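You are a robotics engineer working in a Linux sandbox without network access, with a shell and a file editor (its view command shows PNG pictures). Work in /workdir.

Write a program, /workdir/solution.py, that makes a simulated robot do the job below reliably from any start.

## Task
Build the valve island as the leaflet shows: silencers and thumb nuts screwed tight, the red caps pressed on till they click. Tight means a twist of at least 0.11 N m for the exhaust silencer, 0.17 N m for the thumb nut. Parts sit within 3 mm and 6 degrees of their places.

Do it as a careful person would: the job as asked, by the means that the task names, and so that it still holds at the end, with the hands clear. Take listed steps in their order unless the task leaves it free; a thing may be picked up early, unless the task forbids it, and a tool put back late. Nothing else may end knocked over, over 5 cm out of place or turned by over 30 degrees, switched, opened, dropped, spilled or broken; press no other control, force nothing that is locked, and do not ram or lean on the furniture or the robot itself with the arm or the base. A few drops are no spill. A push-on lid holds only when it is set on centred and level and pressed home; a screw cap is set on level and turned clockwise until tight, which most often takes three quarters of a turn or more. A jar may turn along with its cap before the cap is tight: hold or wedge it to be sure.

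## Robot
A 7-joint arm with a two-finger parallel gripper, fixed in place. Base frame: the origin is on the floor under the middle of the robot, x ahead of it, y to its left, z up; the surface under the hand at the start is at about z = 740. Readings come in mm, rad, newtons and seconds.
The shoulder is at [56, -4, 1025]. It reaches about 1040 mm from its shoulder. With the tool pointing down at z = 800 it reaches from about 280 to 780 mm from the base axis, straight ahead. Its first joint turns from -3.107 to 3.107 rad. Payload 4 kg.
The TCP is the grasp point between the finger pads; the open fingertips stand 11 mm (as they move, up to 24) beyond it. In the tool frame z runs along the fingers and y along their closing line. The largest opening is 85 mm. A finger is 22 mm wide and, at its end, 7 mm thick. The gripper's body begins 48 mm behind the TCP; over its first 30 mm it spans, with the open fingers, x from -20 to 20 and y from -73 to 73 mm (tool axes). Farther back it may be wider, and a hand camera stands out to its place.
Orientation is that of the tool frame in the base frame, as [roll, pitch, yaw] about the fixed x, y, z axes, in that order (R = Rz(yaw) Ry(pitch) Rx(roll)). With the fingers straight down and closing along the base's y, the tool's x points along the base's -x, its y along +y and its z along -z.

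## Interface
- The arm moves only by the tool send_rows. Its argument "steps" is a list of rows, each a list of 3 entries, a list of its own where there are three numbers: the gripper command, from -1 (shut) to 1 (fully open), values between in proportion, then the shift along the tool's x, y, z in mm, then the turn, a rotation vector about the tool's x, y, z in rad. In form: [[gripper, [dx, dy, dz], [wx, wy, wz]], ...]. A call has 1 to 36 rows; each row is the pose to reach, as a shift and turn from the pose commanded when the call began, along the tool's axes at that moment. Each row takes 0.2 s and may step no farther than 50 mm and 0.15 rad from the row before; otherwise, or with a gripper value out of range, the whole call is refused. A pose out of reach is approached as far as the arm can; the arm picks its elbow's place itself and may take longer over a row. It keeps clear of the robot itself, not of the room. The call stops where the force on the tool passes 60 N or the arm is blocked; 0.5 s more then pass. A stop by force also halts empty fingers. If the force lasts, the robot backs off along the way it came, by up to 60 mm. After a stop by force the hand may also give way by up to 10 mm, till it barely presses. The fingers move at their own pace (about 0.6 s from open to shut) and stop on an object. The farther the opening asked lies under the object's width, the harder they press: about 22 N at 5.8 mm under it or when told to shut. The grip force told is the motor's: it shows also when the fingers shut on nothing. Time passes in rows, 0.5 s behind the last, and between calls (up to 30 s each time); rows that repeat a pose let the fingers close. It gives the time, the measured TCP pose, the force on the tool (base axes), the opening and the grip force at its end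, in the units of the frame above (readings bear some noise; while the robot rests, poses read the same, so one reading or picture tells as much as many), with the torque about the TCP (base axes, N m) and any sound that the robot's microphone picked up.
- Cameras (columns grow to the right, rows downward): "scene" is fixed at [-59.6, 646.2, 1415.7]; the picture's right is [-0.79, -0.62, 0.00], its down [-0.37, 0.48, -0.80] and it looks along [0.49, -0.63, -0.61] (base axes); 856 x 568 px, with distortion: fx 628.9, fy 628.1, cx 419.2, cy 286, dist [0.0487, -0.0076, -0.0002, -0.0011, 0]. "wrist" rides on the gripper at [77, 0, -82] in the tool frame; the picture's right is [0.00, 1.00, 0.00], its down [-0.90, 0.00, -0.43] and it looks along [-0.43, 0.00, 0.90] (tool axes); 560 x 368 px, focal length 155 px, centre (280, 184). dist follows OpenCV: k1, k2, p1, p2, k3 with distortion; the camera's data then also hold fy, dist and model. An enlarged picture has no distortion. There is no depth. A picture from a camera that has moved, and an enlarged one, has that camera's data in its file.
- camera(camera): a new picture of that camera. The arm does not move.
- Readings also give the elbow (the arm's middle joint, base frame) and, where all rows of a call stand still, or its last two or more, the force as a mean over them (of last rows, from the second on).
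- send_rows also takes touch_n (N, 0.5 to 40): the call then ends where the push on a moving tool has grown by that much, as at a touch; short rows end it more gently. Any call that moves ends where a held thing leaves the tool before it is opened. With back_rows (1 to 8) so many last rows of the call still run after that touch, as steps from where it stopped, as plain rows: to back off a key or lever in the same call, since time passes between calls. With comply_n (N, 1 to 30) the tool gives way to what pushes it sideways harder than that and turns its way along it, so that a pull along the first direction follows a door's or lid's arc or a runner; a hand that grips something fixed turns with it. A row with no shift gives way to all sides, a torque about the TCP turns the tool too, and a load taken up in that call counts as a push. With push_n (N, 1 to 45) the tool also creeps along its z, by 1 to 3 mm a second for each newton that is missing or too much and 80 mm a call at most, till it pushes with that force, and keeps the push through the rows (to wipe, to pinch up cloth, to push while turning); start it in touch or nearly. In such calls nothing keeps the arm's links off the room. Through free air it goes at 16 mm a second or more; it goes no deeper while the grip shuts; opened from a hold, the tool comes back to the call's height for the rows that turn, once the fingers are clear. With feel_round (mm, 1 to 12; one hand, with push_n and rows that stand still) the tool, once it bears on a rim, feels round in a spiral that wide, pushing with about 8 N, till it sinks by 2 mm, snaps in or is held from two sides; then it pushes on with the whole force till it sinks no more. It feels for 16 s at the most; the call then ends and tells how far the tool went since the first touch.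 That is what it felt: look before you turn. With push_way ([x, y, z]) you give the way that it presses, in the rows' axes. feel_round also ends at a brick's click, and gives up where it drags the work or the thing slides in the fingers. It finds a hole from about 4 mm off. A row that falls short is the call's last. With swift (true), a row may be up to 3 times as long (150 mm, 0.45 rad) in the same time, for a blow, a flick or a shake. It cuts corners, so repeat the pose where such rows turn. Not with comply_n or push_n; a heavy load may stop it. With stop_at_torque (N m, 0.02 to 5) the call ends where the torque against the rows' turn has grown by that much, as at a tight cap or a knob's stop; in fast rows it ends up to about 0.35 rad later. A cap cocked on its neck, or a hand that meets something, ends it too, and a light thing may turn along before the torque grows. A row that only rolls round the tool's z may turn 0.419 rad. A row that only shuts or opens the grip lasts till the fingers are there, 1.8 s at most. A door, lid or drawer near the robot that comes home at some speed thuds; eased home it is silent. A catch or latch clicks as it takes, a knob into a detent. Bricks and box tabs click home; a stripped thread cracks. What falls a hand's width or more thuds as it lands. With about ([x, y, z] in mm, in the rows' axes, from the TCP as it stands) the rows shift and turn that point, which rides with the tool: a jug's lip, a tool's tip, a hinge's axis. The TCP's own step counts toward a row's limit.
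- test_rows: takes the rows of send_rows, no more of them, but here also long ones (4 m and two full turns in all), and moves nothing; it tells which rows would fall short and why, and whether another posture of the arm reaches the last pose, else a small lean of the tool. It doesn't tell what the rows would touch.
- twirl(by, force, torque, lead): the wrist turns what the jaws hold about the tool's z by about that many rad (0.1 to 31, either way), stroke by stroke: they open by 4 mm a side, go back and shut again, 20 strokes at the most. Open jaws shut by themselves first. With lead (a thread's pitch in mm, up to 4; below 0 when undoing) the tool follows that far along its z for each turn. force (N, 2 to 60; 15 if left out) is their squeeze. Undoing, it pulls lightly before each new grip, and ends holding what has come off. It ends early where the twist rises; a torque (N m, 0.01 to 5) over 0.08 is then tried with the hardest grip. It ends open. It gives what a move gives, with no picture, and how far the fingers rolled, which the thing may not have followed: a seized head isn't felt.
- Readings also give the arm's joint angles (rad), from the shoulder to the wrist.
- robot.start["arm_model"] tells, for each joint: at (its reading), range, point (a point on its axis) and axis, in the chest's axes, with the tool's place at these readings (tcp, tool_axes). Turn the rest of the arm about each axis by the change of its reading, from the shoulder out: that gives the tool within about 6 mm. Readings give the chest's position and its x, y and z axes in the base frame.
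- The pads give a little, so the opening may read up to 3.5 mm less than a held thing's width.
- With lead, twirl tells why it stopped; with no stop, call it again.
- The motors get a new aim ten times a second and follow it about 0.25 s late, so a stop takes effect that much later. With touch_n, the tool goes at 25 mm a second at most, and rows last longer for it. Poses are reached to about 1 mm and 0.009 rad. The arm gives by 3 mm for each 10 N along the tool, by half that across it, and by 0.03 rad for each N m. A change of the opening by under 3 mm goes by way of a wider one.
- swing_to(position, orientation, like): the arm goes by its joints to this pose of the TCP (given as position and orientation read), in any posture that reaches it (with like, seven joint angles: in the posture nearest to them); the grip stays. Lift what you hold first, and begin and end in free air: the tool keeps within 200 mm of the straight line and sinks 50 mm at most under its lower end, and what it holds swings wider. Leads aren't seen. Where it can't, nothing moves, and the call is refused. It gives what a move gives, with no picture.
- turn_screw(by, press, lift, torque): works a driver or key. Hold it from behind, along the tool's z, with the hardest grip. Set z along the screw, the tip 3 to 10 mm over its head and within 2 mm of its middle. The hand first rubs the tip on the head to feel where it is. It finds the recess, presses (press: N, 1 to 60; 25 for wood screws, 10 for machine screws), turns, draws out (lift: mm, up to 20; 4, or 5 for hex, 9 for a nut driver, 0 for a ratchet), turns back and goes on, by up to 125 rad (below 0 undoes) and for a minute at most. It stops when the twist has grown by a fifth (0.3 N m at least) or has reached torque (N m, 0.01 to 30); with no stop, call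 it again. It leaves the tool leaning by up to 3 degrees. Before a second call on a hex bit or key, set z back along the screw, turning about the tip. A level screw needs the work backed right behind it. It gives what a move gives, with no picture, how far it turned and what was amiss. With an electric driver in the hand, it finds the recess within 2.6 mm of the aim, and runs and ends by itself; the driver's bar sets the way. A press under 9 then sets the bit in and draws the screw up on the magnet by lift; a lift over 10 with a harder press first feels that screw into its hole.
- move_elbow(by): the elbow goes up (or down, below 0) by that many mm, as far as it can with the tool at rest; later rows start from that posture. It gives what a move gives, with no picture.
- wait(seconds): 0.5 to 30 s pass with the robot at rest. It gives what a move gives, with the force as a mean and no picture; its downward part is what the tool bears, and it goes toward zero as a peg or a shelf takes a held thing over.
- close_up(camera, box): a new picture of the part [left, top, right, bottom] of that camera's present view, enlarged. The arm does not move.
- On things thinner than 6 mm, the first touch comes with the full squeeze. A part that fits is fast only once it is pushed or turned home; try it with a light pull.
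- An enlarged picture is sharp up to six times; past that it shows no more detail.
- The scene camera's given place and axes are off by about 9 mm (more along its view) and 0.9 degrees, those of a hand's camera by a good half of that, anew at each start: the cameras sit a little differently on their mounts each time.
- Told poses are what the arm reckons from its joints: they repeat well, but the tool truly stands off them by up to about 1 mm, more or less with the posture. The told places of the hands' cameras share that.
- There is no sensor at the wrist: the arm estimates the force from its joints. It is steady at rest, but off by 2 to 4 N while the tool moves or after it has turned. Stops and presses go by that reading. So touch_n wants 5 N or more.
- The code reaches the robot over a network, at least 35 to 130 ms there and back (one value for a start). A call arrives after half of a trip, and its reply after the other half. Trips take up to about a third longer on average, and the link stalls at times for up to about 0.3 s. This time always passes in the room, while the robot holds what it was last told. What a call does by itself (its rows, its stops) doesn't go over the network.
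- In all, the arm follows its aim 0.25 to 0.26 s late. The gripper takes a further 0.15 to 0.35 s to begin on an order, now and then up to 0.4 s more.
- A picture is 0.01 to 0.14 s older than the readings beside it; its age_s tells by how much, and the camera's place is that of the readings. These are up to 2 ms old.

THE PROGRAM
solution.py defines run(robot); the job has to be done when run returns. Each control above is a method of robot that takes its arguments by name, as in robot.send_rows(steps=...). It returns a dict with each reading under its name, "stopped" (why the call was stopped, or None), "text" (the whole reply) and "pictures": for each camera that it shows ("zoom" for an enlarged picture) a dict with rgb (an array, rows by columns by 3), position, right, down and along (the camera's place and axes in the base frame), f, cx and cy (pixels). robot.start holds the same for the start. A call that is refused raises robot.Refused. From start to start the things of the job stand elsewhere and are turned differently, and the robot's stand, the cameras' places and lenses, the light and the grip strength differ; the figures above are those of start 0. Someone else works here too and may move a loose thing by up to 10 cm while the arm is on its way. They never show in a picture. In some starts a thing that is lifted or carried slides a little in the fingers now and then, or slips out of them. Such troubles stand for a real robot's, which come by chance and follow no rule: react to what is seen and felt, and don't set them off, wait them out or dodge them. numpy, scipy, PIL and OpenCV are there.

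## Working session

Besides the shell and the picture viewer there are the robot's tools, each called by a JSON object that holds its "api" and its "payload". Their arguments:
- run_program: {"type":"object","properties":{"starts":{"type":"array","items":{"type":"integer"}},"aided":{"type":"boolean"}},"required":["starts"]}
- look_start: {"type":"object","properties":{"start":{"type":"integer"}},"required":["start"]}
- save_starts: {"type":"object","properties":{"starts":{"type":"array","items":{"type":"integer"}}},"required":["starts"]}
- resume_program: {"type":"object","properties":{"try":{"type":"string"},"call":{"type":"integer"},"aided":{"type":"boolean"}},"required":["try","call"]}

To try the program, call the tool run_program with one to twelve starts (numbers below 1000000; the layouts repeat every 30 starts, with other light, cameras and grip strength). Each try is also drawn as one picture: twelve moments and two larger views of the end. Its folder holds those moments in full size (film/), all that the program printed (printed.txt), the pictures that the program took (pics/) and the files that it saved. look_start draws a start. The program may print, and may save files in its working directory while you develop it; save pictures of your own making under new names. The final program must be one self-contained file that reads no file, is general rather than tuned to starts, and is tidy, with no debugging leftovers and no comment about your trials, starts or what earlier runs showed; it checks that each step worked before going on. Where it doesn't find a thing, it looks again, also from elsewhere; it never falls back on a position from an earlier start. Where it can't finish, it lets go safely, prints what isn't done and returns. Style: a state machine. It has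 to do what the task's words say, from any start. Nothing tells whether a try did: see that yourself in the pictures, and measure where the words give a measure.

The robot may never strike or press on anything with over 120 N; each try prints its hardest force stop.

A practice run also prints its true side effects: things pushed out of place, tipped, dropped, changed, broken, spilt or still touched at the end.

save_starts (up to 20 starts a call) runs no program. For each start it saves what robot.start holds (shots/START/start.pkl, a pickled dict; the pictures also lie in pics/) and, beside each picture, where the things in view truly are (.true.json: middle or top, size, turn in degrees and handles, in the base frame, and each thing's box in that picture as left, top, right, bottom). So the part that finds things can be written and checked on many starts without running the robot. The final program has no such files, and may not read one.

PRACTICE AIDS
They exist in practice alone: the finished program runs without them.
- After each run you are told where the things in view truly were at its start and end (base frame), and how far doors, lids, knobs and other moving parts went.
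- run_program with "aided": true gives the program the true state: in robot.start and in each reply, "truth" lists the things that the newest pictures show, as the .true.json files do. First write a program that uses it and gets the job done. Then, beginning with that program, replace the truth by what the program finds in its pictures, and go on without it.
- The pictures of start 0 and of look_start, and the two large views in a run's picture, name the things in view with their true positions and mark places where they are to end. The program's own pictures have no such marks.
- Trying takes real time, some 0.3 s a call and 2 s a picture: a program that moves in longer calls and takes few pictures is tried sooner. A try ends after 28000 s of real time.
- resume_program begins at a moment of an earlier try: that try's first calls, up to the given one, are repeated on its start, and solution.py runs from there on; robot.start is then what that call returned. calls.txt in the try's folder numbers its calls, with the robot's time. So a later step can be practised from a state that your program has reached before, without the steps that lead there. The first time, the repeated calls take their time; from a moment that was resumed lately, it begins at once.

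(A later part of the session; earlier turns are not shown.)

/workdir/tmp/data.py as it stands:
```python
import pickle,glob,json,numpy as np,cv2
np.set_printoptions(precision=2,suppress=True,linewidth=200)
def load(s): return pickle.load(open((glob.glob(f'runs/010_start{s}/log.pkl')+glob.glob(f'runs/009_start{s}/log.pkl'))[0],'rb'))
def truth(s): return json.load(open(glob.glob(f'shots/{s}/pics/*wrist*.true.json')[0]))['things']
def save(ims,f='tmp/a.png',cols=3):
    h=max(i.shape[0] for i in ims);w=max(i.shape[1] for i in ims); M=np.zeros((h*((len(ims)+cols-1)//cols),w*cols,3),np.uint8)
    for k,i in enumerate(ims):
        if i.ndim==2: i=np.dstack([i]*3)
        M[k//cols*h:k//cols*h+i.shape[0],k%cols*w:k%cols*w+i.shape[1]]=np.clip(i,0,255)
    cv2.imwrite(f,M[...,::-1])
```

```bash
cd /workdir && cat src/g_plan.py
```

```text
# ---------------------------------------------------------------- grasps

# Where the pads take a part: the height on its axis and how far the fingertips go past it.
BOX_BITES = [(17, 7), (14, 3), (10, 0)]
BITES = {SILENCER: [(15, 2.5), (13, 0.5)], NUT: [(13, 4), (11.5, 0.5)], COIL: [(16, 4), (12, 0.5)],
         CAP: [(9, 3), (9, 1.3), (6.5, -0.5)], BAR: [(4, 2), (5, 0)],
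         GREEN: BOX_BITES, ORANGE: BOX_BITES, BLOCK: BOX_BITES}
TILTS = np.radians([0] + [s * tilt for tilt in (7, 15, 25, 35, 45, 55, 62) for s in (1, -1)])
LEAST_GAP = 1.2
RELEASE = 8.0


class Grasp:
    """A way to hold a part, and the pose to which it is then taken."""

    def __init__(self, part, axis, approach, bite):
        height, depth = bite
        self.part, self.width = part, np.ptp(part.shape.corners @ axis)
        tips = height * Z + depth * approach
        self.hold = pose(tips - fingertip(self.width) * approach,
                         np.c_[np.cross(axis, approach), axis, approach])
        self.opening = self.goal = None
        self.seeming = np.eye(4)  # where the camera sees the held part, against where it is
        self.final = False

    @property
    def tool(self):
        return self.part.place @ self.hold


def closing_axes(part):
    """The lines, in a part's frame, along which the pads can lie flat against it."""
    up = part.place[2, :3]
    if not part.kind.round:
        axes = [axis for axis in (Y, X, Z) if abs(axis @ up) < 0.5
                and np.ptp(part.shape.corners @ axis) < 60]
    elif abs(up[2]) > 0.95:
        axes = [rot(angle * Z) @ X for angle in np.arange(12) * np.pi / 12]
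    else:
        axes = [unit(np.cross(Z, up))] + [Z] * int(abs(up[2]) < 0.3)
    return [sign * axis for axis in axes for sign in (1, -1)]


class Planner:
    """Chooses grasps, set-down places and ways that keep the hand off everything."""

    def __init__(self, arm, bench):
        self.arm, self.bench = arm, bench

    def crowding(self, tool, gaps, part=None):
        """A cost for the hand being near things at these openings; infinite if it touches."""
        cost = 0.0
        for gap in gaps:
            hand = hand_shape(round(gap))
            room = self.bench.clearances(hand, tool, but=part)
            if min(room.min(), hand.heights(tool)[0] - self.bench.level) < LEAST_GAP:
                return np.inf
            cost = max(cost, np.sum(ramp(room, 7, 0) ** 2))
        return cost

    def pick_cost(self, grasp):
        """A cost for taking a part so; it also sets how wide the fingers come."""
        tool, part = grasp.tool, grasp.part
        if not self.arm.reaches(tool) or not self.arm.reaches(tool @ shift(z=-60)):
            return np.inf
        costs = {}
        for spare, extra in ((13, 0.0), (7, 0.25)):
            opening = grasp.width + spare
            if gap_between(hand_shape(round(opening)), tool, part.shape, part.place) > LEAST_GAP:
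                costs[opening] = extra + self.crowding(tool, (opening, grasp.width), part)
                if costs[opening] < 0.25:
                    break
        grasp.opening = min(costs, key=costs.get, default=None)
        cost = costs.get(grasp.opening, np.inf)
        for back in (25, 50):
            if cost < np.inf:
                cost += 0.2 * self.crowding(tool @ shift(z=-back), (grasp.opening,), part)
        return cost

    def turning(self, tool):
        """A small cost for turning the hand from where it is, and far round."""
        return (0.08 * abs(self.arm.spin(tool) - self.arm.spin(self.arm.aim))
                + 0.06 * abs(self.arm.spin(tool)))

    def seat_for(self, grasp, seat):
        """The cheapest (cost, pose) of a held part on its seat; round ones may be turned."""
        kind = grasp.part.kind
        turns = [turn(k * np.pi / 12 * Z) for k in range(24)] if kind.round else [
            twin for twin in kind.twins if twin[2, 2] > 0]
        options = []
        for goal in (seat @ change for change in turns):
            tool = goal @ grasp.hold
            if self.arm.reaches(tool):
                options.append((0.1 * abs(self.arm.spin(tool)), goal))
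        best = (np.inf, None)
        for cost, goal in sorted(options, key=lambda option: option[0]):
            if cost < best[0]:
                cost += self.crowding(goal @ grasp.hold, (grasp.width + RELEASE,), grasp.part)
                best = min(best, (cost, goal), key=lambda option: option[0])
        return best

    def direct(self, part, seat):
        """A grasp from straight above that can take a standing part to its seat, or None."""
        if not part.upright:
            return None
        grasps = [(0.3 * k, Grasp(part, axis, -Z, bite))
                  for k, bite in enumerate(BITES[part.kind][:1 + (part.kind is CAP)])
                  for axis in closing_axes(part) if part.kind.round or abs(axis[1]) > 0.9]
        best = (np.inf, None)
        for cost, grasp in sorted(((cost + self.turning(grasp.tool), grasp)
                                   for cost, grasp in grasps), key=lambda option: option[0]):
            if cost < best[0]:
                cost += self.pick_cost(grasp)
            if cost < best[0]:
                _, grasp.goal = self.seat_for(grasp, seat)
                grasp.final = True
                best = best if grasp.goal is None else (cost, grasp)
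        return best[1]

    def free_spots(self, part):
        """Points of open bench within easy reach, the handiest first."""
        spots = [self.bench.at(x, y) for x in range(-200, 440, 30)
                 for y in (-160, -125, -90, 90, 125, 160)]
        spots = [spot for spot in spots if 300 < norm(self.arm.outward(spot)) < 630]
        room = np.min([thing.shape.distance(apply(inverse(thing.place), np.add(spots, 5 * Z)))
                       for thing in self.bench.things(but=part)], axis=0)
        ways = norm(np.subtract(spots, part.middle)) + norm(np.subtract(spots, self.bench.at(0, 0)))
        return [spots[k] for k in np.argsort(ways - 8 * np.minimum(room, 70)) if room[k] > 40]

    def ways_to_lie(self, grasp):
        """The (cost, orientation) in which a held part can be set down, best upright."""
        part, axis = grasp.part, grasp.hold[:3, 1]
        ups = [(rest @ twin)[2, :3] for rest in part.kind.rests for twin in part.kind.twins]
        if part.kind.round:
            level = unit(np.cross(Z, axis)) if abs(axis[2]) < 0.5 else unit(part.place[2, :3] * (1, 1, 0))
            ups = [up[2] * Z + sign * norm(up[:2]) * level for up in ups for sign in (1, -1)]
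        for up in ups:
            standing = Thing(part.kind, turn(bend(up, Z))).place[2, 2]
            place = pose(rotation=part.place[:3, :3] @ rot(bend(up, part.place[2, :3])))
            tilt = np.arccos(np.clip(-(place @ grasp.hold)[2, 2], -1, 1))
            if abs(up @ axis) < 0.1 and tilt < 1.15:
                yield tilt ** 2 + (0 if standing > 0.95 else 6 - 3 * standing), place

    def set_down_for(self, grasp, orientation, spots):
        """The cheapest (cost, pose) on the bench for a held part in an orientation."""
        shape = grasp.part.shape
        base = pose(-apply(orientation, shape.middle) * (1, 1, 0)
                    - shape.heights(orientation)[0] * Z) @ orientation
        fall = max(LEAST_GAP + 0.5 - hand_shape(round(grasp.width)).heights(base @ grasp.hold)[0], 0)
        if fall > (0.5 if grasp.part.kind in (SILENCER, NUT) else 5):
            return np.inf, None
        for spot in spots[:24]:
            goals = [pose(spot + fall * Z, rot(k * np.pi / 8 * Z)) @ base for k in range(16)]
            for goal in sorted(goals, key=lambda goal: abs(self.arm.spin(goal @ grasp.hold))):
                tool = goal @ grasp.hold
                if (self.arm.reaches(tool) and self.arm.reaches(tool @ shift(z=-80))
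                        and self.free(grasp, goal, 15) and self.handy(grasp.part, goal)):
                    return 0.1 * fall, goal
        return np.inf, None

    def handy(self, part, place):
        """Whether the hand can lean over the top end of a lying part, to stand it up."""
        if abs(place[2, 2]) > 0.9:
            return True
        top, point = heading(place[:, 2]), apply(place, part.shape.middle)
        tool = pointing_down(point + 5 * Z, top + np.pi, rot(top * Z) @ Y) @ shift(z=-20)
        return (self.arm.reaches(tool) and self.arm.reaches(tool @ shift(z=-60))
                and self.bench.clearances(hand_shape(60), tool, but=part).min() > 8)

    def free(self, grasp, goal, room):
        """Whether a part and the hand that sets it down have room at a goal."""
        hand = hand_shape(round(grasp.width + 14))
        return (self.bench.clearances(grasp.part.shape, goal, but=grasp.part).min() > room and
                self.bench.clearances(hand, goal @ grasp.hold, but=grasp.part).min() > room / 2)

    def lay_down(self, grasp, spots):
        """The cheapest (cost, pose) on the bench for a part as it is held."""
        for cost, lie in sorted(self.ways_to_lie(grasp), key=lambda option: option[0]):
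            extra, goal = self.set_down_for(grasp, lie, spots)
            if goal is not None:
                return cost + extra, goal
        return np.inf, None

    def restage(self, part):
        """A grasp that sets a part down in the open, upright if it can be, or None."""
        options, spots = [], self.free_spots(part)
        for axis, tilt, (k, bite) in product(closing_axes(part), TILTS,
                                             enumerate(BITES[part.kind])):
            down = -part.place[2, :3]
            approach = rot(tilt * axis) @ unit(down - axis * (down @ axis))
            if abs(axis[2]) > 0.9:
                bite = (part.shape.middle[2], bite[1])
            grasp = Grasp(part, axis, approach, bite)
            if self.arm.reaches(grasp.tool):
                options += [(tilt ** 2 + 0.3 * abs(tilt) + 0.15 * k + self.turning(grasp.tool) + cost, grasp, lie)
                            for cost, lie in self.ways_to_lie(grasp)]
        best, picks = (np.inf, None), {}
        for cost, grasp, lie in sorted(options, key=lambda option: option[0]):
            if cost < best[0]:
                if grasp not in picks:
                    picks[grasp] = self.pick_cost(grasp)
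                cost += picks[grasp]
            if cost < best[0]:
                extra, goal = self.set_down_for(grasp, lie, spots)
                if cost + extra < best[0]:
                    best, grasp.goal = (cost + extra, grasp), goal
        return best[1]

    # ways

    def sight(self, eye, point, yaw):
        """A tool pose with the camera as near as it can be to eye, and point in its picture."""
        level = pointing_down((0, 0, 0), yaw)
        inward = -unit(self.arm.outward(point))
        for rise, pull in product((0, 40, 100, 200), (0, 20, -20, 40, -40, -80, *range(60, 520, 20))):
            place = eye + rise * Z + pull * inward
            tool = turn(bend(level[:3, :3] @ unit(Z - 0.2 * X), unit(point - place))) @ level
            tool[:3, 3] = place - tool[:3, :3] @ CAMERA_MOUNT[:3, 3]
            if self.arm.reaches(tool) and self.room(tool, FULL_GAP, None) > 20:
                return tool
        raise Trouble("no place to look from")

    def above(self, point, height, yaw=None):
        """A tool pose that looks down on a point."""
        yaw = heading(self.arm.outward(point)) if yaw is None else yaw
        return self.sight(point + height * (Z + 0.2 * rot(yaw * Z)[:, 0]), point, yaw)

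    def bodies(self, tool, gap, held):
        yield hand_shape(round(gap)), tool
        if held:
            yield held.part.shape, tool @ inverse(held.hold)

    def room(self, tool, gap, held):
        return min(self.bench.clearances(*body).min() for body in self.bodies(tool, gap, held))

    def raised(self, tool, gap, held, height, backwards):
        """The tool lifted, straight up or along its own axis, till all is above a height."""
        lowest = min(shape.heights(place)[0] for shape, place in self.bodies(tool, gap, held))
        way = -tool[:3, 2] if backwards else Z
        return pose(way / way[2] * max(self.bench.level + height - lowest, 0)) @ tool

    def way(self, target, held):
        """Poses that lead up, over all things, and down to a target."""
        arm, gap = self.arm, held.width if held else max(self.arm.gap, self.arm.opening)
        for height, backwards in product((80, 112, 150, 210, 290), (True, False)):
            up, over = (self.raised(tool, gap, held, height, backwards)
                        for tool in (arm.aim, target))
            across = arm.swing(up, over, finer=3)
            lift = arm.line(arm.aim, up, 10)
            start = self.room(arm.aim, gap, held)
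            if (all(self.room(tool, gap, held) > 9 for tool in across)
                    and all(self.room(tool, gap, held) > min(start, 3) - 0.5 for tool in lift)):
                rise = arm.line(arm.aim, up, 25) + [up] if len(lift) > 1 else []
                sink = [over] + arm.line(over, target, 25) if over[2, 3] > target[2, 3] + 1 else []
                return rise + arm.swing(up if rise else arm.aim, over if sink else target) + sink
        raise Trouble("no free way")
```

```bash
cd /workdir && cat src/h_job.py
```

```text
# ---------------------------------------------------------------- the leaflet


class Mount:
    """How a kind of part goes on, with the features that show its seat to the camera.

    Level is the seat's height on the manifold. Rim and entered are heights of the part's foot
    above the seat: where it stands if it misses the hole, and under which it is surely in.
    A part that would hide its seat from the camera is first held aside."""

    def __init__(self, level, rim, entered, *features, pitch=0.0, torque=0.0, aside=0.0):
        self.level, self.rim, self.entered = level, rim, entered
        self.pitch, self.torque, self.aside = pitch, torque, aside
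        self.features = Kind("seat", None, Shape(*features, spacing=1), loose=False)


def pin(radius, height, chamfer, at=(0, 0)):
    return lathe((radius, 0), (radius, height - chamfer), (radius - chamfer, height), at=at)


POCKET = Mount(0.0, 6.0, 2.0, *[spot(4.4, 0, (0, y)) for y in (-14, 0, 14)])
MOUNTS = {
    SILENCER: Mount(-8.4, 8.4, 7.0, spot(6, 8.4), pitch=1.34, torque=0.17),
    GREEN: POCKET, ORANGE: POCKET, BLOCK: POCKET,
    BAR: Mount(28.0, 16.0, 3.0, *[pin(3, 16, 0.7, (x, 0)) for x, _ in STUDS], aside=-16.0),
    NUT: Mount(36.0, 8.0, 7.2, pin(3, 8, 0.7), pitch=1.0, torque=0.23),
    COIL: Mount(28.0, 34.0, 3.0, pin(4.5, 34, 1.1)),
    CAP: Mount(52.6, 9.4, 3.0, pin(4.5, 9.4, 1.1))}


class Seat:
    """A place on the manifold for one part."""

    def __init__(self, kind, where, x, y):
        self.kind, self.mount, self.name = kind, MOUNTS[kind], f"{kind.name} {where}"
        self.local = shift(x, y, self.mount.level)
        self.thing = None


def leaflet():
    """The seats in the leaflet's order."""
    seats = [Seat(SILENCER, f"in port {n + 1}", *at) for n, at in enumerate(PORTS)]
    seats += [Seat(kind, f"in pocket {n + 1}", POCKETS[n], 0)
              for kind, n in ((GREEN, 0), (GREEN, 3), (ORANGE, 1), (ORANGE, 4), (BLOCK, 2))]
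    seats += [Seat(BAR, "on the studs", 0, STUDS[0][1])]
    seats += [Seat(NUT, f"on stud {n + 1}", *at) for n, at in enumerate(STUDS)]
    return seats + [Seat(kind, f"on valve {n + 1}", POCKETS[n], STEM[1])
                    for kind in (COIL, CAP) for n in (0, 1, 3, 4)]


# ---------------------------------------------------------------- the state machine

BENCH_HEIGHT = 740.0
STANDOFF = 55.0  # from a part, for the last look before taking it
HOVER = 30.0  # over a rim, for the last look before fitting
NUT_GAP = 0.6  # left under a nut till both are on, so that the bar stays level
MOST_STATES = 150  # for one item of the agenda
MOST_TROUBLES = 8


class Job:
    """The state machine. Each state is a method that returns the next one, or None at the end."""

    def __init__(self, robot):
        self.robot, self.arm = robot, Arm(robot)
        self.bench = self.plan = None
        self.seats, self.agenda = leaflet(), []
        for seat in self.seats:
            self.agenda += self.items_for(seat)
        self.seat = self.part = self.grasp = self.held = None
        self.last_seen = {}  # where a part of a kind went missing
        self.states = self.troubles = self.searches = self.audits = 0
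        self.surveyed = False

    def items_for(self, seat):
        """The (state, seat) items that put a part on and make it fast."""
        items = [(self.fetch, seat)]
        if seat.kind is SILENCER:
            items.append((self.tighten, seat))
        elif seat.kind is NUT:
            items.append((self.run_down, seat))
            first, second = (other for other in self.seats if other.kind is NUT)
            if seat is second or second.thing:
                items += [(self.tighten, nut) for nut in (first, second, first)]
        return items

    def run(self):
        state = self.locate
        while state:
            self.states += 1
            try:
                state = state()
            except (Trouble, self.robot.Refused) as trouble:
                print(f"{state.__name__}: {trouble}")
                self.troubles += 1
                state = None if state == self.finish else self.recover
            if state and (self.troubles > MOST_TROUBLES or self.states > MOST_STATES):
                state = self.finish
        if self.agenda:
            print("Not done:", ", ".join(dict.fromkeys(seat.name for _, seat in self.agenda)))

    # helpers

    def move(self, target):
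        """Goes over everything to a pose."""
        self.arm.go(self.plan.way(target, self.held))
        self.arm.raise_elbow()

    def slide(self, target, step=15.0):
        """Goes straight to a pose nearby."""
        self.arm.go(self.arm.line(self.arm.aim, target, step))

    def lower(self, target, step=2.0):
        """Goes straight toward a pose till something is touched."""
        self.arm.straight(target, step, touch_n=7)
        if self.held and not self.holding():
            raise Trouble("the part has left the fingers")

    def holding(self):
        return abs(self.arm.gap - self.held.width) < 3.5

    def in_hand(self):
        return Thing(self.held.part.kind, self.arm.tool @ inverse(self.held.hold))

    def place_of(self, seat):
        return self.bench.manifold.place @ seat.local

    def close_look(self, thing):
        return self.arm.look(thing.middle, 1.0 if thing.kind is BAR else 3.0)

    def study(self, point, reach, zoom):
        """Takes a picture and brings what is known about a point up to date."""
        view = self.arm.look(point, zoom)
        self.bench.update(view.behind([self.in_hand()] if self.held else []), point, reach)
        return view

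    def done(self):
        """Strikes the present item off the agenda."""
        state, seat = self.agenda.pop(0)
        print(f"Done: {state.__name__.replace('_', ' ')} the {seat.name}")
        self.states = self.troubles = self.searches = 0
        return self.choose

    # getting to know the bench

    def locate(self):
        """Spots the manifold in a wide picture; after a failure it looks from elsewhere."""
        arm = self.arm
        if self.troubles:
            azimuth = 0.35 * (self.troubles // 2) * (-1) ** self.troubles
            x, y, _ = arm.shoulder + 450 * rot(azimuth * Z)[:, 0]
            arm.follow(arm.swing(arm.aim, pointing_down((x, y, BENCH_HEIGHT + 340), azimuth)))
        middle = np.array([400, 0, BENCH_HEIGHT + MANIFOLD_HEIGHT])
        mark, place = spot_manifold(arm.look(), middle, 800, np.radians(np.arange(0, 180, 4)), 2.5)
        if mark < 0.2:
            raise Trouble("the manifold is not in sight")
        if place[:3, 1] @ arm.outward(place[:3, 3]) < 0:
            place = place @ turn(np.pi * Z)
        self.bench = Bench(place)
        self.plan = Planner(arm, self.bench)
        return self.calibrate

    def calibrate(self):
        """Looks at the manifold from several sides to learn its pose and the camera's."""
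        arm, guess = self.arm, self.bench.frame
        middle, views = guess[:3, 3], []
        for quarter, ahead, aside, height in ((0, 55, 0, 270), (0, 120, 0, 200), (1, 40, 70, 200),
                                              (1, 40, -70, 200), (2, -30, 0, 210)):
            yaw = heading(guess[:, 0]) + quarter * np.pi / 2
            self.move(self.plan.sight(middle + rot(yaw * Z) @ (ahead, aside, height), middle, yaw))
            views.append(arm.look(middle, 2.0))
        traces = [trace for trace in (trace_rings(view, guess) for view in views) if trace]
        if len(traces) < 4:
            raise Trouble("the manifold's pockets do not show")
        correction, place, misfit = calibrate(traces)
        if misfit > 1.5:
            raise Trouble("the views of the manifold disagree")
        arm.correction, arm.tint = correction, arm.tint * colour_cast(views[0])
        for view in views:
            view.pose = view.told @ correction
        self.bench.frame, self.bench.manifold.place = place, facing_front(place, views)
        return self.survey

    def survey(self):
        """Looks over the whole bench from high up."""
        bench, wide, close = self.bench, [], []
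        yaw = heading(bench.frame[:, 1])
        for x, (y, eye) in product((380, 0, -400), ((-20, 55), (280, 120))):
            self.move(self.plan.sight(bench.at(x, eye, 400), bench.at(x, y), yaw))
            wide.append(self.arm.look())
            close.append((self.arm.look(bench.at(x, y), 2.2), bench.at(x, y)))
        bench.find_scenery(wide)
        for view, point in close:
            bench.discover(view, point, 380)
        self.surveyed, self.states, self.troubles = True, 0, 0
        return self.choose

    def search(self):
        """Looks closely at one more part of the bench, first where a part was lost."""
        bench, around = self.bench, self.last_seen.get(self.seat.kind)
        points = [bench.at(x, y) for x in range(-500, 520, 200) for y in (-120, 70, 260)]
        if around is not None:
            points = [np.r_[around[:2], bench.level]] * 2 + sorted(
                points, key=lambda point: norm(point - around))
        point = points[self.searches % len(points)]
        side = (self.searches + self.searches // len(points)) % 2 * 2 - 1
        self.searches += 1
        if self.searches > 3 * len(points):
            return self.finish
        self.move(self.plan.above(point, 290, heading(self.arm.outward(point)) + side * 1.2))
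        bench.find_scenery([self.arm.look()])
        self.study(point, 240, 1.7)
        return self.choose

    # taking a part

    def choose(self):
        if not self.agenda:
            return self.audit
        state, self.seat = self.agenda[0]
        return state

    def fetch(self):
        """Chooses a loose part for the present seat."""
        parts, goal = self.bench.parts(self.seat.kind), self.place_of(self.seat)[:3, 3]
        if not parts:
            return self.search
        self.part = min(parts, key=lambda part: norm(part.middle - goal) + 400 * (not part.upright))
        return self.inspect

    def refind(self):
        """Takes the part of the chosen kind that is nearest now; gives how far off it is."""
        kind, before = self.part.kind, self.part.middle
        parts = self.bench.parts(kind)
        self.part = min(parts, key=lambda part: norm(part.middle - before), default=self.part)
        off = norm(self.part.middle - before) if parts else np.inf
        if off > 40:
            self.last_seen[kind] = before
        return off

    def inspect(self):
        """Looks at the chosen part and its neighbours from above; twice if it is not plain."""
        point = self.part.middle
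        height, zoom = (260, 1.6) if self.part.kind is BAR else (210, 1.8)
        self.move(self.plan.above(point, height))
        first = self.study(point, 150, zoom)
        if self.refind() > 40:
            return self.choose
        if not self.part.upright or self.part.mark < 0.75:
            yaw = heading(self.arm.outward(point)) + np.pi / 2
            self.move(self.plan.sight(point + rot(yaw * Z) @ (120, 0, 170), point, yaw))
            self.bench.check(self.part, [self.arm.look(point, 1.5 * zoom), first], afresh=True)
            if self.refind() > 40:
                return self.choose
        return self.decide

    def decide(self):
        """Plans a grasp that fits the part, or else one that puts it or a neighbour better."""
        part = self.part
        wanted = part.kind is self.seat.kind
        self.grasp = (wanted and self.plan.direct(part, self.place_of(self.seat))
                      or self.plan.restage(part))
        neighbours = sorted((other for other in self.bench.loose if other.kind in PARTS
                             and other is not part and norm(other.middle - part.middle) < 110),
                            key=lambda other: norm(other.middle - part.middle))
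        for other in neighbours:
            if not self.grasp:
                self.part, self.grasp = other, self.plan.restage(other)
        if not self.grasp:
            raise Trouble(f"no way to take the {part.kind.name}")
        return self.pick

    def pick(self):
        """Looks once more from close by, then takes the part."""
        arm, grasp, part = self.arm, self.grasp, self.part
        arm.opening = grasp.opening
        self.move(grasp.tool @ shift(z=-STANDOFF))
        self.study(part.middle, 70, 1.2 if part.kind is BAR else 2.4)
        if self.refind() > 4:
            return self.choose
        if self.part is not part or self.plan.pick_cost(grasp) == np.inf:
            return self.decide
        arm.opening = grasp.opening
        self.slide(grasp.tool @ shift(z=-STANDOFF + 8))
        self.lower(grasp.tool, 5.0)
        if norm(arm.tool[:3, 3] - grasp.tool[:3, 3]) > 2.5:
            raise Trouble("the fingers met something on the way to the part")
        return self.grip

    def grip(self):
        """Shuts the fingers if the part is still between them, and notes how it sits there."""
        arm, grasp, part = self.arm, self.grasp, self.part
        if settle(part.kind, part.place, [self.close_look(part)], (1.3, 0.8)).mark < 0.5:
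            raise Trouble(f"the {part.kind.name} is not between the fingers")
        arm.grip(0.0)
        if abs(arm.gap - grasp.width) > 3.5:
            raise Trouble(f"the fingers shut to {arm.gap} mm, not on the {part.kind.name}")
        view = self.close_look(part)
        x, _, z = (inverse(grasp.tool) @ view.tool)[:3, 3]
        place = view.tool @ inverse(grasp.hold @ shift(x, 0, z))
        level = rot(heading(view.tool[:3, 1]) * Z)
        place = refine(part.shape, place, [view], (0, 1, 0, 0, 0, 0), level, (1.5, 0.8, 0.6))
        grasp.hold = inverse(place) @ view.tool
        grasp.seeming = inverse(place) @ fit_in_hand(part.shape, place, view)
        self.bench.loose.remove(part)
        self.held = grasp
        return self.carry if grasp.final else self.set_down

    def gauge(self, view):
        """Measures how the part sits in the fingers; gives how far it has slid and turned."""
        held = self.held
        expected = view.tool @ inverse(held.hold)
        place = find_in_hand(held.part.kind, expected @ held.seeming, view)
        if place is None:
            raise Trouble("the part does not show in the fingers")
        place = place @ inverse(held.seeming)
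        held.hold = inverse(place) @ view.tool
        middle = held.part.shape.middle
        return (view.tool[:3, :3].T @ (apply(place, middle) - apply(expected, middle)),
                norm(rotvec(place @ inverse(expected))))

    def release(self, spare=RELEASE):
        """Opens the fingers a little and draws them back."""
        arm, width, self.held = self.arm, self.held.width, None
        arm.ease()
        arm.grip(width + spare)
        self.slide(arm.aim @ shift(z=-STANDOFF))

    def set_down(self):
        """Sets the held part down on open bench."""
        held = self.held
        self.move(shift(z=HOVER) @ held.goal @ held.hold)
        slid, turned = self.gauge(self.study(held.goal[:3, 3], 90, 1.6))
        if turned > 0.1 or norm(slid) > 2 or not self.plan.free(held, held.goal, 6):
            return self.unload
        self.slide(shift(z=6) @ held.goal @ held.hold)
        self.lower(shift(z=-2.5) @ held.goal @ held.hold)
        fall = held.part.shape.heights(held.goal)[0] - self.bench.level
        self.part = Thing(held.part.kind, shift(z=-fall) @ held.goal)
        self.bench.loose.append(self.part)
        self.release(14)
        return self.inspect if self.part.kind is self.seat.kind else self.choose

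    def unload(self):
        """Chooses where to set down a part that cannot go where it was meant to."""
        held = self.held
        held.part.place = self.arm.tool @ inverse(held.hold)
        _, held.goal = self.plan.lay_down(held, self.plan.free_spots(held.part))
        if held.goal is None:
            raise Trouble("no place to set the part down")
        held.final = False
        return self.set_down

    # fitting it

    def carry(self):
        """Brings the part over its seat, and measures both in one picture."""
        held, mount = self.held, self.seat.mount
        over = (mount.rim + HOVER) * Z + mount.aside * self.bench.manifold.place[:3, 1]
        self.move(pose(over) @ held.goal @ held.hold)
        middle = (self.in_hand().middle + held.goal[:3, 3]) / 2
        view = self.arm.look(middle, 1.4 if self.seat.kind is BAR else 3.0)
        slid, turned = self.gauge(view)
        x, _, _ = inverse(held.hold)[:3, 3]
        tilt = np.arccos(min(-held.hold[2, 2], 1.0))
        if tilt > 0.15 or (mount.pitch and (tilt > 0.04 or abs(x) > 1.2)):
            return self.unload
        held.goal = self.sight_seat(view, held.goal)
        if self.plan.crowding(held.goal @ held.hold, (held.width + RELEASE,)) == np.inf:
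            return self.unload
        return self.insert

    def sight_seat(self, view, goal):
        """The goal, moved to where the seat's features show in a view, if they do."""
        seat, expected = self.seat, self.place_of(self.seat)
        features = seat.mount.features
        views = [view.behind([self.in_hand()] + [
            thing for thing in self.bench.fitted
            if norm(thing.middle[:2] - expected[:2, 3]) > 20 and thing.kind is not BAR])]
        spin = 0.004 * (seat.kind is BAR)
        place = refine(features.shape, expected, views, (0.7, 0.7, 0, 0, 0, spin))
        if judge(features, place, views[0])[0] < 0.4 or norm((place - expected)[:3, 3]) > 3:
            place = expected
        return pose(place[:3, 3], (place @ inverse(expected) @ goal)[:3, :3])

    def height(self):
        """How high the held part's foot is above its seat."""
        return self.in_hand().place[2, 3] - self.held.goal[2, 3]

    def insert(self):
        """Lowers the part till it bears, feeling round for the hole if it stands on the rim."""
        arm, held, mount = self.arm, self.held, self.seat.mount
        seated, arm.clicked = held.goal @ held.hold, False
        self.slide(shift(z=mount.rim + HOVER - 5) @ seated)
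        self.lower(shift(z=mount.rim + 4) @ seated, 5.0)
        if self.height() > mount.rim + 7:
            raise Trouble(f"something is in the way of the {self.seat.name}")
        self.lower(shift(z=-2.5) @ seated)
        if self.height() > mount.entered:
            arm.push(8, feel_round=2)
            if not self.holding():
                raise Trouble("the part has left the fingers")
        if self.height() > mount.entered:
            self.slide(shift(z=HOVER) @ arm.tool)
            self.troubles += 0.5
            return self.carry
        return self.screw_on if mount.pitch else self.snap_on if held.part.kind is CAP else self.leave

    def screw_on(self):
        """Gives the part its first turns."""
        self.arm.push(6)
        self.arm.twirl(3 * np.pi, lead=self.seat.mount.pitch, torque=self.seat.mount.torque)
        return self.leave

    def snap_on(self):
        """Presses the held cap home; if it has not clicked, it is pressed again later."""
        self.arm.push(10)
        if not self.arm.clicked:
            self.agenda.insert(1, (self.press, self.seat))
        return self.leave

    def presume(self, height):
        """Takes the part to be on its seat, and puts a check of that on the agenda."""
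        seat = self.seat
        seat.thing = Thing(seat.kind, shift(z=height) @ self.place_of(seat))
        self.bench.fitted.append(seat.thing)
        self.agenda[0] = (self.check, seat)

    def leave(self):
        """Lets go of the part on its seat."""
        self.presume(max(self.height(), 0))
        self.release()
        return self.check

    def check(self):
        """Sees that the part is on its seat: from where the hand is, or else from two sides."""
        highest = self.seat.mount.entered + 1
        if self.seen_seated([self.close_look(self.seat.thing)], highest) is None:
            self.measure(highest)
        return self.done()

    def seen_seated(self, views, highest):
        """The height of the part on the present seat, or None if the views do not show it there."""
        thing = self.seat.thing
        views = self.bench.screened(views, thing.middle, but=thing)
        if views:
            seen = find_seated(thing, views)
            off = (inverse(self.place_of(self.seat)) @ seen.place)[:3, 3]
            if (seen.mark > 0.5 and norm(off[:2]) < 2.5 and seen.place[2, 2] > 0.997
                    and -2.5 < off[2] < highest):
                thing.place = seen.place
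                return off[2]
        return None

    def measure(self, highest):
        """The height of the part on the present seat, seen from two opposite sides."""
        seat, views = self.seat, []
        point = seat.thing.middle
        for spin in sorted((-np.pi / 2, np.pi / 2), key=lambda spin: abs(spin - self.arm.joints[6])):
            yaw = heading(self.arm.outward(point)) + spin
            self.move(self.plan.sight(point + rot(yaw * Z) @ (77, 0, 160), point, yaw))
            views.append(self.close_look(seat.thing))
        height = self.seen_seated(views, highest)
        if height is None:
            self.bench.fitted.remove(seat.thing)
            seat.thing, self.last_seen[seat.kind] = None, point
            self.agenda = self.items_for(seat) + [item for item in self.agenda if item[1] is not seat]
            raise Trouble(f"the {seat.name} is not in its place")
        return height

    # making it fast

    def screw(self, angle):
        """Turns the part on the present seat; True if it became tight."""
        arm, seat = self.arm, self.seat
        grasp, point = Grasp(seat.thing, Y, -Z, BITES[seat.kind][0]), seat.thing.place[:3, 3]
        tool = pointing_down(point + grasp.hold[2, 3] * Z, heading(arm.outward(point)) + np.pi / 2)
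        arm.opening = grasp.width + 11
        self.move(tool @ shift(z=-STANDOFF))
        self.slide(tool @ shift(z=-25))
        self.lower(tool, 5.0)
        if norm(arm.tool[:3, 3] - tool[:3, 3]) > 2.5:
            raise Trouble("the fingers met something on the way to the part")
        twist = arm.twirl(angle, lead=seat.mount.pitch, torque=seat.mount.torque)
        self.slide(arm.aim @ shift(z=-STANDOFF))
        return twist >= seat.mount.torque - 0.04

    def run_down(self):
        """Turns a nut down till it nearly meets the bar."""
        way = self.measure(self.seat.mount.rim) - NUT_GAP
        if way < 0.5:
            return self.done()
        self.screw(min(way / self.seat.mount.pitch * 2 * np.pi, 15))
        return self.run_down

    def tighten(self):
        """Turns a part till the twist is reached with the part down on its seat."""
        tight = self.screw(15)
        if self.measure(self.seat.mount.rim) < 1.5 and tight:
            return self.done()
        if tight:
            raise Trouble(f"the {self.seat.name} jams above its seat")
        return self.tighten

    def press(self):
        """Presses a cap that has not clicked with the shut fingers."""
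        arm, seat = self.arm, self.seat
        top = seat.thing.place[:3, 3] + (2 * CAP.shape.half[2] + fingertip(0)) * Z
        tool = pointing_down(top, heading(self.bench.frame[:, 0]))
        arm.opening = 0.0
        self.move(shift(z=15) @ tool)
        self.lower(shift(z=-5) @ tool)
        arm.push(32, rows=12)
        self.slide(shift(z=STANDOFF) @ arm.tool)
        arm.grip(30.0)
        self.measure(1.5)
        return self.done()

    # the end, and troubles

    def audit(self):
        """Looks over the finished island."""
        return self.finish

    def recover(self):
        """Frees the hand after a trouble and goes on from what is then seen."""
        arm = self.arm
        if not self.surveyed:
            return self.locate
        if self.held and self.holding():
            arm.straight(shift(z=HOVER) @ arm.tool)
            return self.unload
        if self.held:
            point = self.last_seen[self.held.part.kind] = arm.tool[:3, 3]
            if self.held.final and norm((point - self.held.goal[:3, 3])[:2]) < 15:
                self.presume(0.0)
            self.held, self.searches = None, 0
        arm.grip(min(max(arm.opening, arm.gap + 10), FULL_GAP))
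        arm.straight(arm.tool @ shift(z=-STANDOFF))
        return self.choose

    def finish(self):
        """Lets go of anything held and takes the hand clear."""
        arm = self.arm
        if self.held and self.holding():
            arm.straight(shift(z=-200) @ arm.aim, 5.0, touch_n=7)
            arm.grip(self.held.width + RELEASE)
        rise = max(BENCH_HEIGHT + 250 - arm.aim[2, 3], 0)
        arm.straight(shift(z=rise) @ arm.aim)


def run(robot):
    Job(robot).run()
```

```bash
cd /workdir && cat tmp/lib.py tmp/ed.py tmp/tr.sh tmp/t2.py; ls runs shots | head -80
```

```text
import glob
exec(''.join(open(f).read() for f in sorted(glob.glob('src/[a-z]_*.py'))))
exec(open('tmp/data.py').read())
import time
def draw(view,things,up=1,gamma=.75,im=None,col=(0,255,255),shown=True):
    if im is None: im=cv2.resize((255*np.clip(view.rgb/255,0,1)**gamma).astype(np.uint8),None,fx=up,fy=up,interpolation=cv2.INTER_CUBIC)
    for sh,pl in things:
        t=Trace(sh,pl,view); ok=view.shows(t.points) if shown else np.ones(len(t.points),bool)
        d=t.steps@pl[:3,:3].T*.3
        for a,b in zip(view.project((t.points-d)[ok]),view.project((t.points+d)[ok])):
            if abs(a).max()<3000 and abs(b).max()<3000: cv2.line(im,tuple((((a+.5)*up-.5)*16).astype(int).tolist()),tuple((((b+.5)*up-.5)*16).astype(int).tolist()),col,1,cv2.LINE_AA,4)
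    return im
class Run:
    def __init__(s,name):
        s.dir='runs/'+name; s.log=pickle.load(open(s.dir+'/log.pkl','rb')); s.calls=[c for c in s.log if isinstance(c[2],dict)]
        s.C,s.tint=np.eye(4),np.ones(3)
    def picture(s,n):
        rep=s.calls[n][2]; k='zoom' if 'zoom' in rep['pictures'] else 'wrist'; p=dict(rep['pictures'][k])
        p['rgb']=cv2.imread(sorted(glob.glob(s.dir+'/pics/*.png'),key=lambda f:int(f.split('/')[-1].split('_')[0]))[2+s.pics().index(n)])[...,::-1].copy(); return p
    def view(s,n): return View(s.picture(n),s.C,s.tint,next(c[2]['finger_gap'] for c in s.calls[n::-1] if 'finger_gap' in c[2]))
    def pics(s): return [n for n,c in enumerate(s.calls) if c[0] in('camera','close_up')]
def calibrated(name):
    R=Run(name); P=R.pics()
    m,M=spot_manifold(R.view(P[0]),np.array([400,0,771.]),800,np.radians(np.arange(0,180,4)),2.5)
    if M[:2,1]@M[:2,3]<0: M=M@turn(np.pi*Z)
    V=[R.view(n) for n in P[1:6]]
    R.C,R.M,_=calibrate([t for t in (trace_rings(v,M) for v in V) if t]); R.tint=colour_cast(V[0]); return R
KINDS={k.name+str(k.colour):k for k in [*PARTS,MANIFOLD,TRAY,BIN,LEAFLET,HOLDER,REST,*STRAYS.values()]}
class Stop(BaseException): pass
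class Fake:
    Refused=KeyError
    def __init__(s,R,stop): s.R,s.n,s.stop=R,0,stop; s.start=dict(R.calls[0][2]); s.start['pictures']={'wrist':dict(s.start['pictures']['wrist'],rgb=np.zeros((368,560,3)))}
    def __getattr__(s,name):
        def call(**k):
            s.n+=1
            if s.n>s.stop: raise Stop
            c=s.R.calls[s.n]; assert c[0]==name,(s.n,c[0],name); rep=dict(c[2])
            if name in('camera','close_up'): rep['pictures']={'zoom' if name=='close_up' else 'wrist':s.R.picture(s.n)}
            return rep
        return call
def snap(J):
    t=lambda x:(x.kind.name+str(x.kind.colour),x.place,x.mark); b=J.bench
    return dict(frame=b.frame,manifold=b.manifold.place,scenery=[t(x) for x in b.scenery],fitted=[t(x) for x in b.fitted],loose=[t(x) for x in b.loose],
      arm={k:v for k,v in vars(J.arm).items() if k not in('robot','reply')},part=J.part and t(J.part),seat=J.seat and J.seats.index(J.seat),
      grasp=J.grasp and {k:v for k,v in vars(J.grasp).items() if k!='part'},held=bool(J.held))
def restore(R,S):
    J=Job(Fake(R,0)); vars(J.arm).update(S['arm']); J.bench=b=Bench(S['frame']); b.manifold.place=S['manifold']; T=lambda x:Thing(KINDS[x[0]],x[1],x[2])
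    b.scenery,b.fitted,b.loose=([T(x) for x in S[k]] for k in('scenery','fitted','loose')); J.plan=Planner(J.arm,b)
    if S['part']: p=T(S['part']); J.part=next((x for x in b.loose if norm(x.middle-p.middle)<.1),p)
    if S['seat'] is not None: J.seat=J.seats[S['seat']]
    if S['grasp']: J.grasp=Grasp(J.part,Y,-Z,(1,1)); vars(J.grasp).update(S['grasp']); J.held=J.grasp if S['held'] else None
    R.C,R.tint=J.arm.correction,J.arm.tint
    return J
def replay(name,n):
    R=Run(name); J=Job(Fake(R,n))
    try: J.run()
    except Stop: pass
    except Exception as e: print('EXC',e)
    pickle.dump(snap(J),open(f'tmp/snap_{name}_{n}.pkl','wb'))
def at(name,n):
    R=Run(name); f=f'tmp/snap_{name}_{n}.pkl'
    if glob.glob(f): return R,restore(R,pickle.load(open(f,'rb')))
    S=pickle.load(open(R.dir+'/snaps.pkl','rb')); return R,restore(R,S[max(k for k in S if k<=n)])
def loc(J,P): return inverse(J.bench.frame)@P
def sub(f,a,b):
    f='/workdir/src/'+{'a':'a_base','b':'b_shapes','c':'c_view','d':'d_arm','e':'e_find','f':'f_bench','g':'g_plan','h':'h_job'}[f]+'.py'
    s=open(f).read(); assert s.count(a)==1,(f,a,s.count(a)); open(f,'w').write(s.replace(a,b))
#!/bin/bash
# tr.sh run from to
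awk -v a=$2 -v b=$3 '{ if (match($0,/^   #[0-9]+/)) n=substr($0,5,RLENGTH-4)+0; if (n>=a && n<=b) print }' runs/$1/trace.txt | grep -v 'close_up\|camera $' | sed -e 's/stopped: stopped in row/STOP/; s/the force on the tool changed by as much as was aske/touch/; s/send_ //; s/, /,/g' | cut -c1-${4:-150}
exec(open('tmp/lib.py').read())
import sys
cal=pickle.load(open('tmp/cal.pkl','rb')); ims=[]
NM={GREEN:'green air valve',ORANGE:'orange air valve',SILENCER:'exhaust silencer',COIL:'solenoid coil',CAP:'coil cap',NUT:'thumb nut',BAR:'clamp bar',BLOCK:'blanking block'}
n=0;bad=0;marks={}
for s in map(int,sys.argv[2:]):
    C,M,tint=cal[s]; L=load(s); TR=truth(s); zb=M[2,3]-31
    V=[View(p,C,tint,g) for t,p,g in L if t=='tile']
    for kind,nm in NM.items():
      for t in TR:
        if t['name']!=nm or t['tilt']: continue
        fl=zb+t['foot_top_z'][0]-740; P=shift(*t['centre'][:2],fl)@turn(np.radians(t['yaw'])*Z); mid=apply(P,kind.shape.middle)
        v=min((v for v in V if v.shows(mid[None])[0]),key=lambda v:norm(v.eye-mid)+.5*norm(v.project(mid)-(280,184)),default=None)
        if v is None or v.shows(apply(P,kind.shape.points)).mean()<.95: continue
        v=v.behind([Thing(MANIFOLD,M)])
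        ref=max((settle(kind,shift(dx,dy)@P,[v],(4,2.5,1.5,.8)) for dx,dy in((0,0),(2,0),(-2,0),(0,2),(0,-2))),key=lambda t:t.mark)
        th=identify([v],mid+(3,-3,0),[k for k in PARTS if k.colour==kind.colour],[fl] if kind is not BAR else [zb,zb+16]); n+=1
        marks.setdefault(kind.name,[]).append(ref.mark)
        if th is None or th.kind is not kind or not th.upright or norm(th.middle-ref.middle)>3 or th.mark<.62:
            bad+=1; print(s,nm,'ref %.2f'%ref.mark,th and '%s %.2f %s %.1f'%(th.kind.name,th.mark,th.upright,norm(th.middle-ref.middle)))
            w,_=v.facing(ref.middle,kind.shape.radius/75,100); w.screens=[]
            ims+=[draw(w,[(ref.shape,ref.place)]),draw(w,[(th.shape,th.place)] if th else [],col=(255,255,0))]
print(n,bad,{k:np.percentile(m,[0,20,50]).round(2).tolist() for k,m in marks.items()})
if ims: save(ims[:32],sys.argv[1],cols=8)
runs:
002_start0
003_start0
004_start0
005_start0
006_start0
007_start0
008_start0
009_start1
009_start2
009_start3
009_start4
010_start0
010_start10
010_start11
010_start12
010_start13
010_start14
010_start15
010_start5
010_start6
010_start7
010_start8
010_start9
011_start0
011_start2
012_start0
012_start1
012_start2
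012_start3
012_start4
012_start5
012_start6
012_start7
013_start0
014_start0
014_start10
014_start11
014_start12
014_start2
014_start3
014_start6
014_start7
014_start8
014_start9

shots:
0
1
10
11
12
13
14
15
16
17
18
19
2
3
4
5
6
7
8
9
```

```bash
cd /workdir && for s in 0 3 6; do echo == $s; grep -E "twirl|heard|SEATED" runs/014_start$s/trace.txt | cut -c1-210 | head -70 | tail -48; break; done
```

```text
== 0
   #50 t112 twirl 0 {'by': 9.42, 'lead': 1.34, 'torque': 0.17} [-139.9, 7.4, 30.1] gap 32.7 F [-3.8, 0.3, 0.3] j3 0.89 j7 -2.44 fingers rolled: 9.425
  SEATED silencer 1 0.85 [-0.04, -0.2, 0.96] tilt 0.2
   #58 t168 twirl 0 {'by': 15.0, 'lead': 1.34, 'torque': 0.17} [-140.0, 7.0, 27.9] gap 32.7 F [2.3, 0.1, -1.0] j3 0.23 j7 -0.34 stopped: the twist at the wrist rose to the torque asked for fingers rolled: 9.233
  SEATED silencer 2 0.85 [0.05, -0.62, 0.25] tilt 0.0
   #81 t234 twirl 0 {'by': 9.42, 'lead': 1.34, 'torque': 0.17} [139.9, 8.4, 29.9] gap 32.7 F [-5.5, 0.3, 1.3] j3 0.93 j7 -2.40 fingers rolled: 9.425
  SEATED silencer 1 0.81 [0.16, 0.88, 1.79] tilt 0.3
   #89 t291 twirl 0 {'by': 15.0, 'lead': 1.34, 'torque': 0.17} [140.1, 8.7, 28.3] gap 32.7 F [-0.7, 0.2, 1.3] j3 0.26 j7 -0.20 stopped: the twist at the wrist rose to the torque asked for fingers rolled: 9.058
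  SEATED silencer 2 0.86 [-0.18, 1.1, -0.36] tilt 0.1
  SEATED green valve 1 0.89 [0.0, 0.0, -0.62] tilt 0.5
  SEATED green valve 1 0.91 [-0.41, 0.04, -0.62] tilt 0.6
  SEATED orange valve 1 0.90 [0.11, 0.05, 0.07] tilt 0.2
  SEATED orange valve 1 0.89 [0.17, 0.77, 0.26] tilt 0.2
  SEATED blanking block 1 0.79 [0.17, 0.33, -0.39] tilt 0.6
  SEATED clamp bar 1 0.91 [0.24, 0.45, -1.03] tilt 0.3
   #241 t532 twirl 0 {'by': 9.42, 'lead': 1.0, 'torque': 0.23} [-100.6, -14.2, 73.0] gap 38.0 F [-4.7, 1.8, 0.6] j3 0.85 j7 -2.49 fingers rolled: 9.425
  SEATED thumb nut 1 0.91 [0.38, 0.29, 2.8] tilt 0.4
  SEATED thumb nut 2 0.94 [0.08, -0.23, 4.0] tilt 0.6
   #254 t611 twirl 0 {'by': 15.0, 'lead': 1.0, 'torque': 0.23} [-101.0, -14.8, 70.5] gap 38.0 F [1.7, -0.5, -1.1] j3 0.37 j7 -0.59 fingers rolled: 14.992
  SEATED thumb nut 2 0.94 [0.26, -0.12, 1.91] tilt 1.0
   #265 t649 twirl 0 {'by': 8.22, 'lead': 1.0, 'torque': 0.23} [-100.7, -14.3, 69.7] gap 37.6 F [-2.7, -0.5, 0.5] j3 1.10 j7 -2.69 fingers rolled: 8.221
  SEATED thumb nut 2 0.94 [-0.05, -0.43, 0.12] tilt 0.9
   #303 t736 twirl 0 {'by': 9.42, 'lead': 1.0, 'torque': 0.23} [101.6, -12.9, 73.3] gap 37.6 F [-6.0, 0.1, 1.2] j3 1.01 j7 -2.48 fingers rolled: 9.425
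  SEATED thumb nut 1 0.95 [0.56, 0.63, 2.71] tilt 0.3
  SEATED thumb nut 2 0.94 [-0.04, 0.51, 3.39] tilt 0.3
   #316 t816 twirl 0 {'by': 15.0, 'lead': 1.0, 'torque': 0.23} [101.1, -13.2, 69.3] gap 37.6 F [-0.4, -1.0, -0.1] j3 0.39 j7 -0.58 fingers rolled: 14.992
  SEATED thumb nut 2 0.95 [-0.04, 0.62, 1.4] tilt 0.5
   #328 t843 twirl 0 {'by': 5.01, 'lead': 1.0, 'torque': 0.23} [100.9, -13.5, 69.4] gap 38.0 F [-4.4, 0.4, -0.1] j3 1.07 j7 -2.69 fingers rolled: 5.009
  SEATED thumb nut 2 0.94 [-0.14, 0.61, 0.44] tilt 0.9
   #340 t892 twirl 0 {'by': 15.0, 'lead': 1.0, 'torque': 0.23} [-100.3, -14.5, 68.4] gap 37.6 F [-0.0, -0.1, -0.9] j3 0.46 j7 -0.42 stopped: the twist at the wrist rose to the torque asked for fingers rolled: 6
  SEATED thumb nut 2 0.94 [-0.18, -0.67, -0.8] tilt 0.9
   #351 t952 twirl 0 {'by': 15.0, 'lead': 1.0, 'torque': 0.23} [101.5, -13.7, 68.3] gap 37.6 F [-2.2, 0.5, 1.1] j3 0.86 j7 -1.65 stopped: the twist at the wrist rose to the torque asked for fingers rolled: 6.91
  SEATED thumb nut 2 0.95 [-0.09, 0.66, -1.09] tilt 0.7
   #362 t989 twirl 0 {'by': 15.0, 'lead': 1.0, 'torque': 0.23} [-100.6, -14.9, 67.8] gap 37.6 F [-0.6, -0.0, -2.3] j3 0.07 j7 0.34 stopped: the twist at the wrist rose to the torque asked for fingers rolled: 1.
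  SEATED thumb nut 2 0.95 [0.17, -0.66, -0.43] tilt 1.1
  SEATED coil 1 0.87 [0.1, -0.14, -1.02] tilt 0.4
  SEATED coil 1 0.92 [0.07, 0.51, 0.22] tilt 0.2
  SEATED coil 1 0.75 [-0.5, 0.66, -0.73] tilt 0.7
  SEATED coil 1 0.87 [-0.1, 1.21, 0.51] tilt 0.1
   #454 t1120 send_ 8 {'push_n': 8, 'feel_round': 2} [-69.7, 12.9, 85.4] gap 16.7 F [-1.1, 0.8, 4.4] j3 -0.16 j7 -0.01 stopped: stopped in row 8: it sank and bears again, or is held from two sides;  heard: snap
  SEATED red cap 1 0.96 [0.19, 0.01, 1.4] tilt 0.1
   #473 t1144 send_ 8 {'touch_n': 7} [-34.8, 13.0, 85.1] gap 16.7 F [0.6, -0.3, 0.0] j3 0.12 j7 -0.78 stopped: stopped in row 8: the force on the tool changed by as much as was aske heard: snap
  SEATED red cap 1 0.92 [0.47, 0.45, 1.57] tilt 0.3
   #492 t1167 send_ 8 {'touch_n': 7} [35.1, 13.0, 83.2] gap 16.7 F [-2.3, 1.1, 3.3] j3 -0.13 j7 0.26 heard: snap
  SEATED red cap 1 0.97 [-0.2, 0.4, 0.39] tilt 0.1
   #527 t1212 send_ 8 {'touch_n': 7} [70.6, 14.2, 83.7] gap 16.7 F [-1.8, 0.9, 3.9] j3 0.16 j7 -0.52 heard: snap
  SEATED red cap 1 0.90 [-0.01, 1.11, 1.22] tilt 0.6
```

```bash
cd /workdir && ls runs/014_start0 runs/014_start0/film; cat runs/014_start0/printed.txt | tail -20; for s in 0 3 6 7 9 10 12; do echo == $s; grep -E "twirl" runs/014_start$s/trace.txt | grep -o "stopped.*" | sed 's/fingers rolled.*//' | sort | uniq -c; grep -c "heard: snap" runs/014_start$s/trace.txt; grep -o "heard: .*" runs/014_start$s/trace.txt | sort | uniq -c;  grep -c "^press" runs/014_start$s/trace.txt; done
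```

```text
runs/014_start0:
calls.txt
film
film.png
log.pkl
pics
printed.txt
snaps.pkl
solution.py
trace.txt

runs/014_start0/film:
00_0s.png
01_24s.png
02_65s.png
03_112s.png
04_188s.png
05_291s.png
06_364s.png
07_452s.png
08_649s.png
09_816s.png
10_1005s.png
11_1220s.png
503 pick: the fingers met something on the way to the part
511 pick: the fingers met something on the way to the part
== 0
      5 stopped: the twist at the wrist rose to the torque asked for 
4
      3 heard: snap
      1 heard: snap the tool went since the first touch: [-0.7, -0.3, -0.3]
0
== 3
      1 stopped: the twist at the wrist rose to the torque asked for
      4 stopped: the twist at the wrist rose to the torque asked for 
4
      4 heard: snap
0
== 6
      1 stopped: the twist at the wrist rose to the torque asked for
      4 stopped: the twist at the wrist rose to the torque asked for 
4
      4 heard: snap
0
== 7
      5 stopped: the twist at the wrist rose to the torque asked for 
4
      3 heard: snap
      1 heard: snap the tool went since the first touch: [-1.0, 0.0, -7.2]
0
== 9
      1 stopped: it turns too hard, or the strokes slip, at about 0.15 N m 
      5 stopped: the twist at the wrist rose to the torque asked for 
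4
      4 heard: snap
0
== 10
      5 stopped: the twist at the wrist rose to the torque asked for 
4
      4 heard: snap
0
== 12
      5 stopped: the twist at the wrist rose to the torque asked for 
4
      4 heard: snap
0
```

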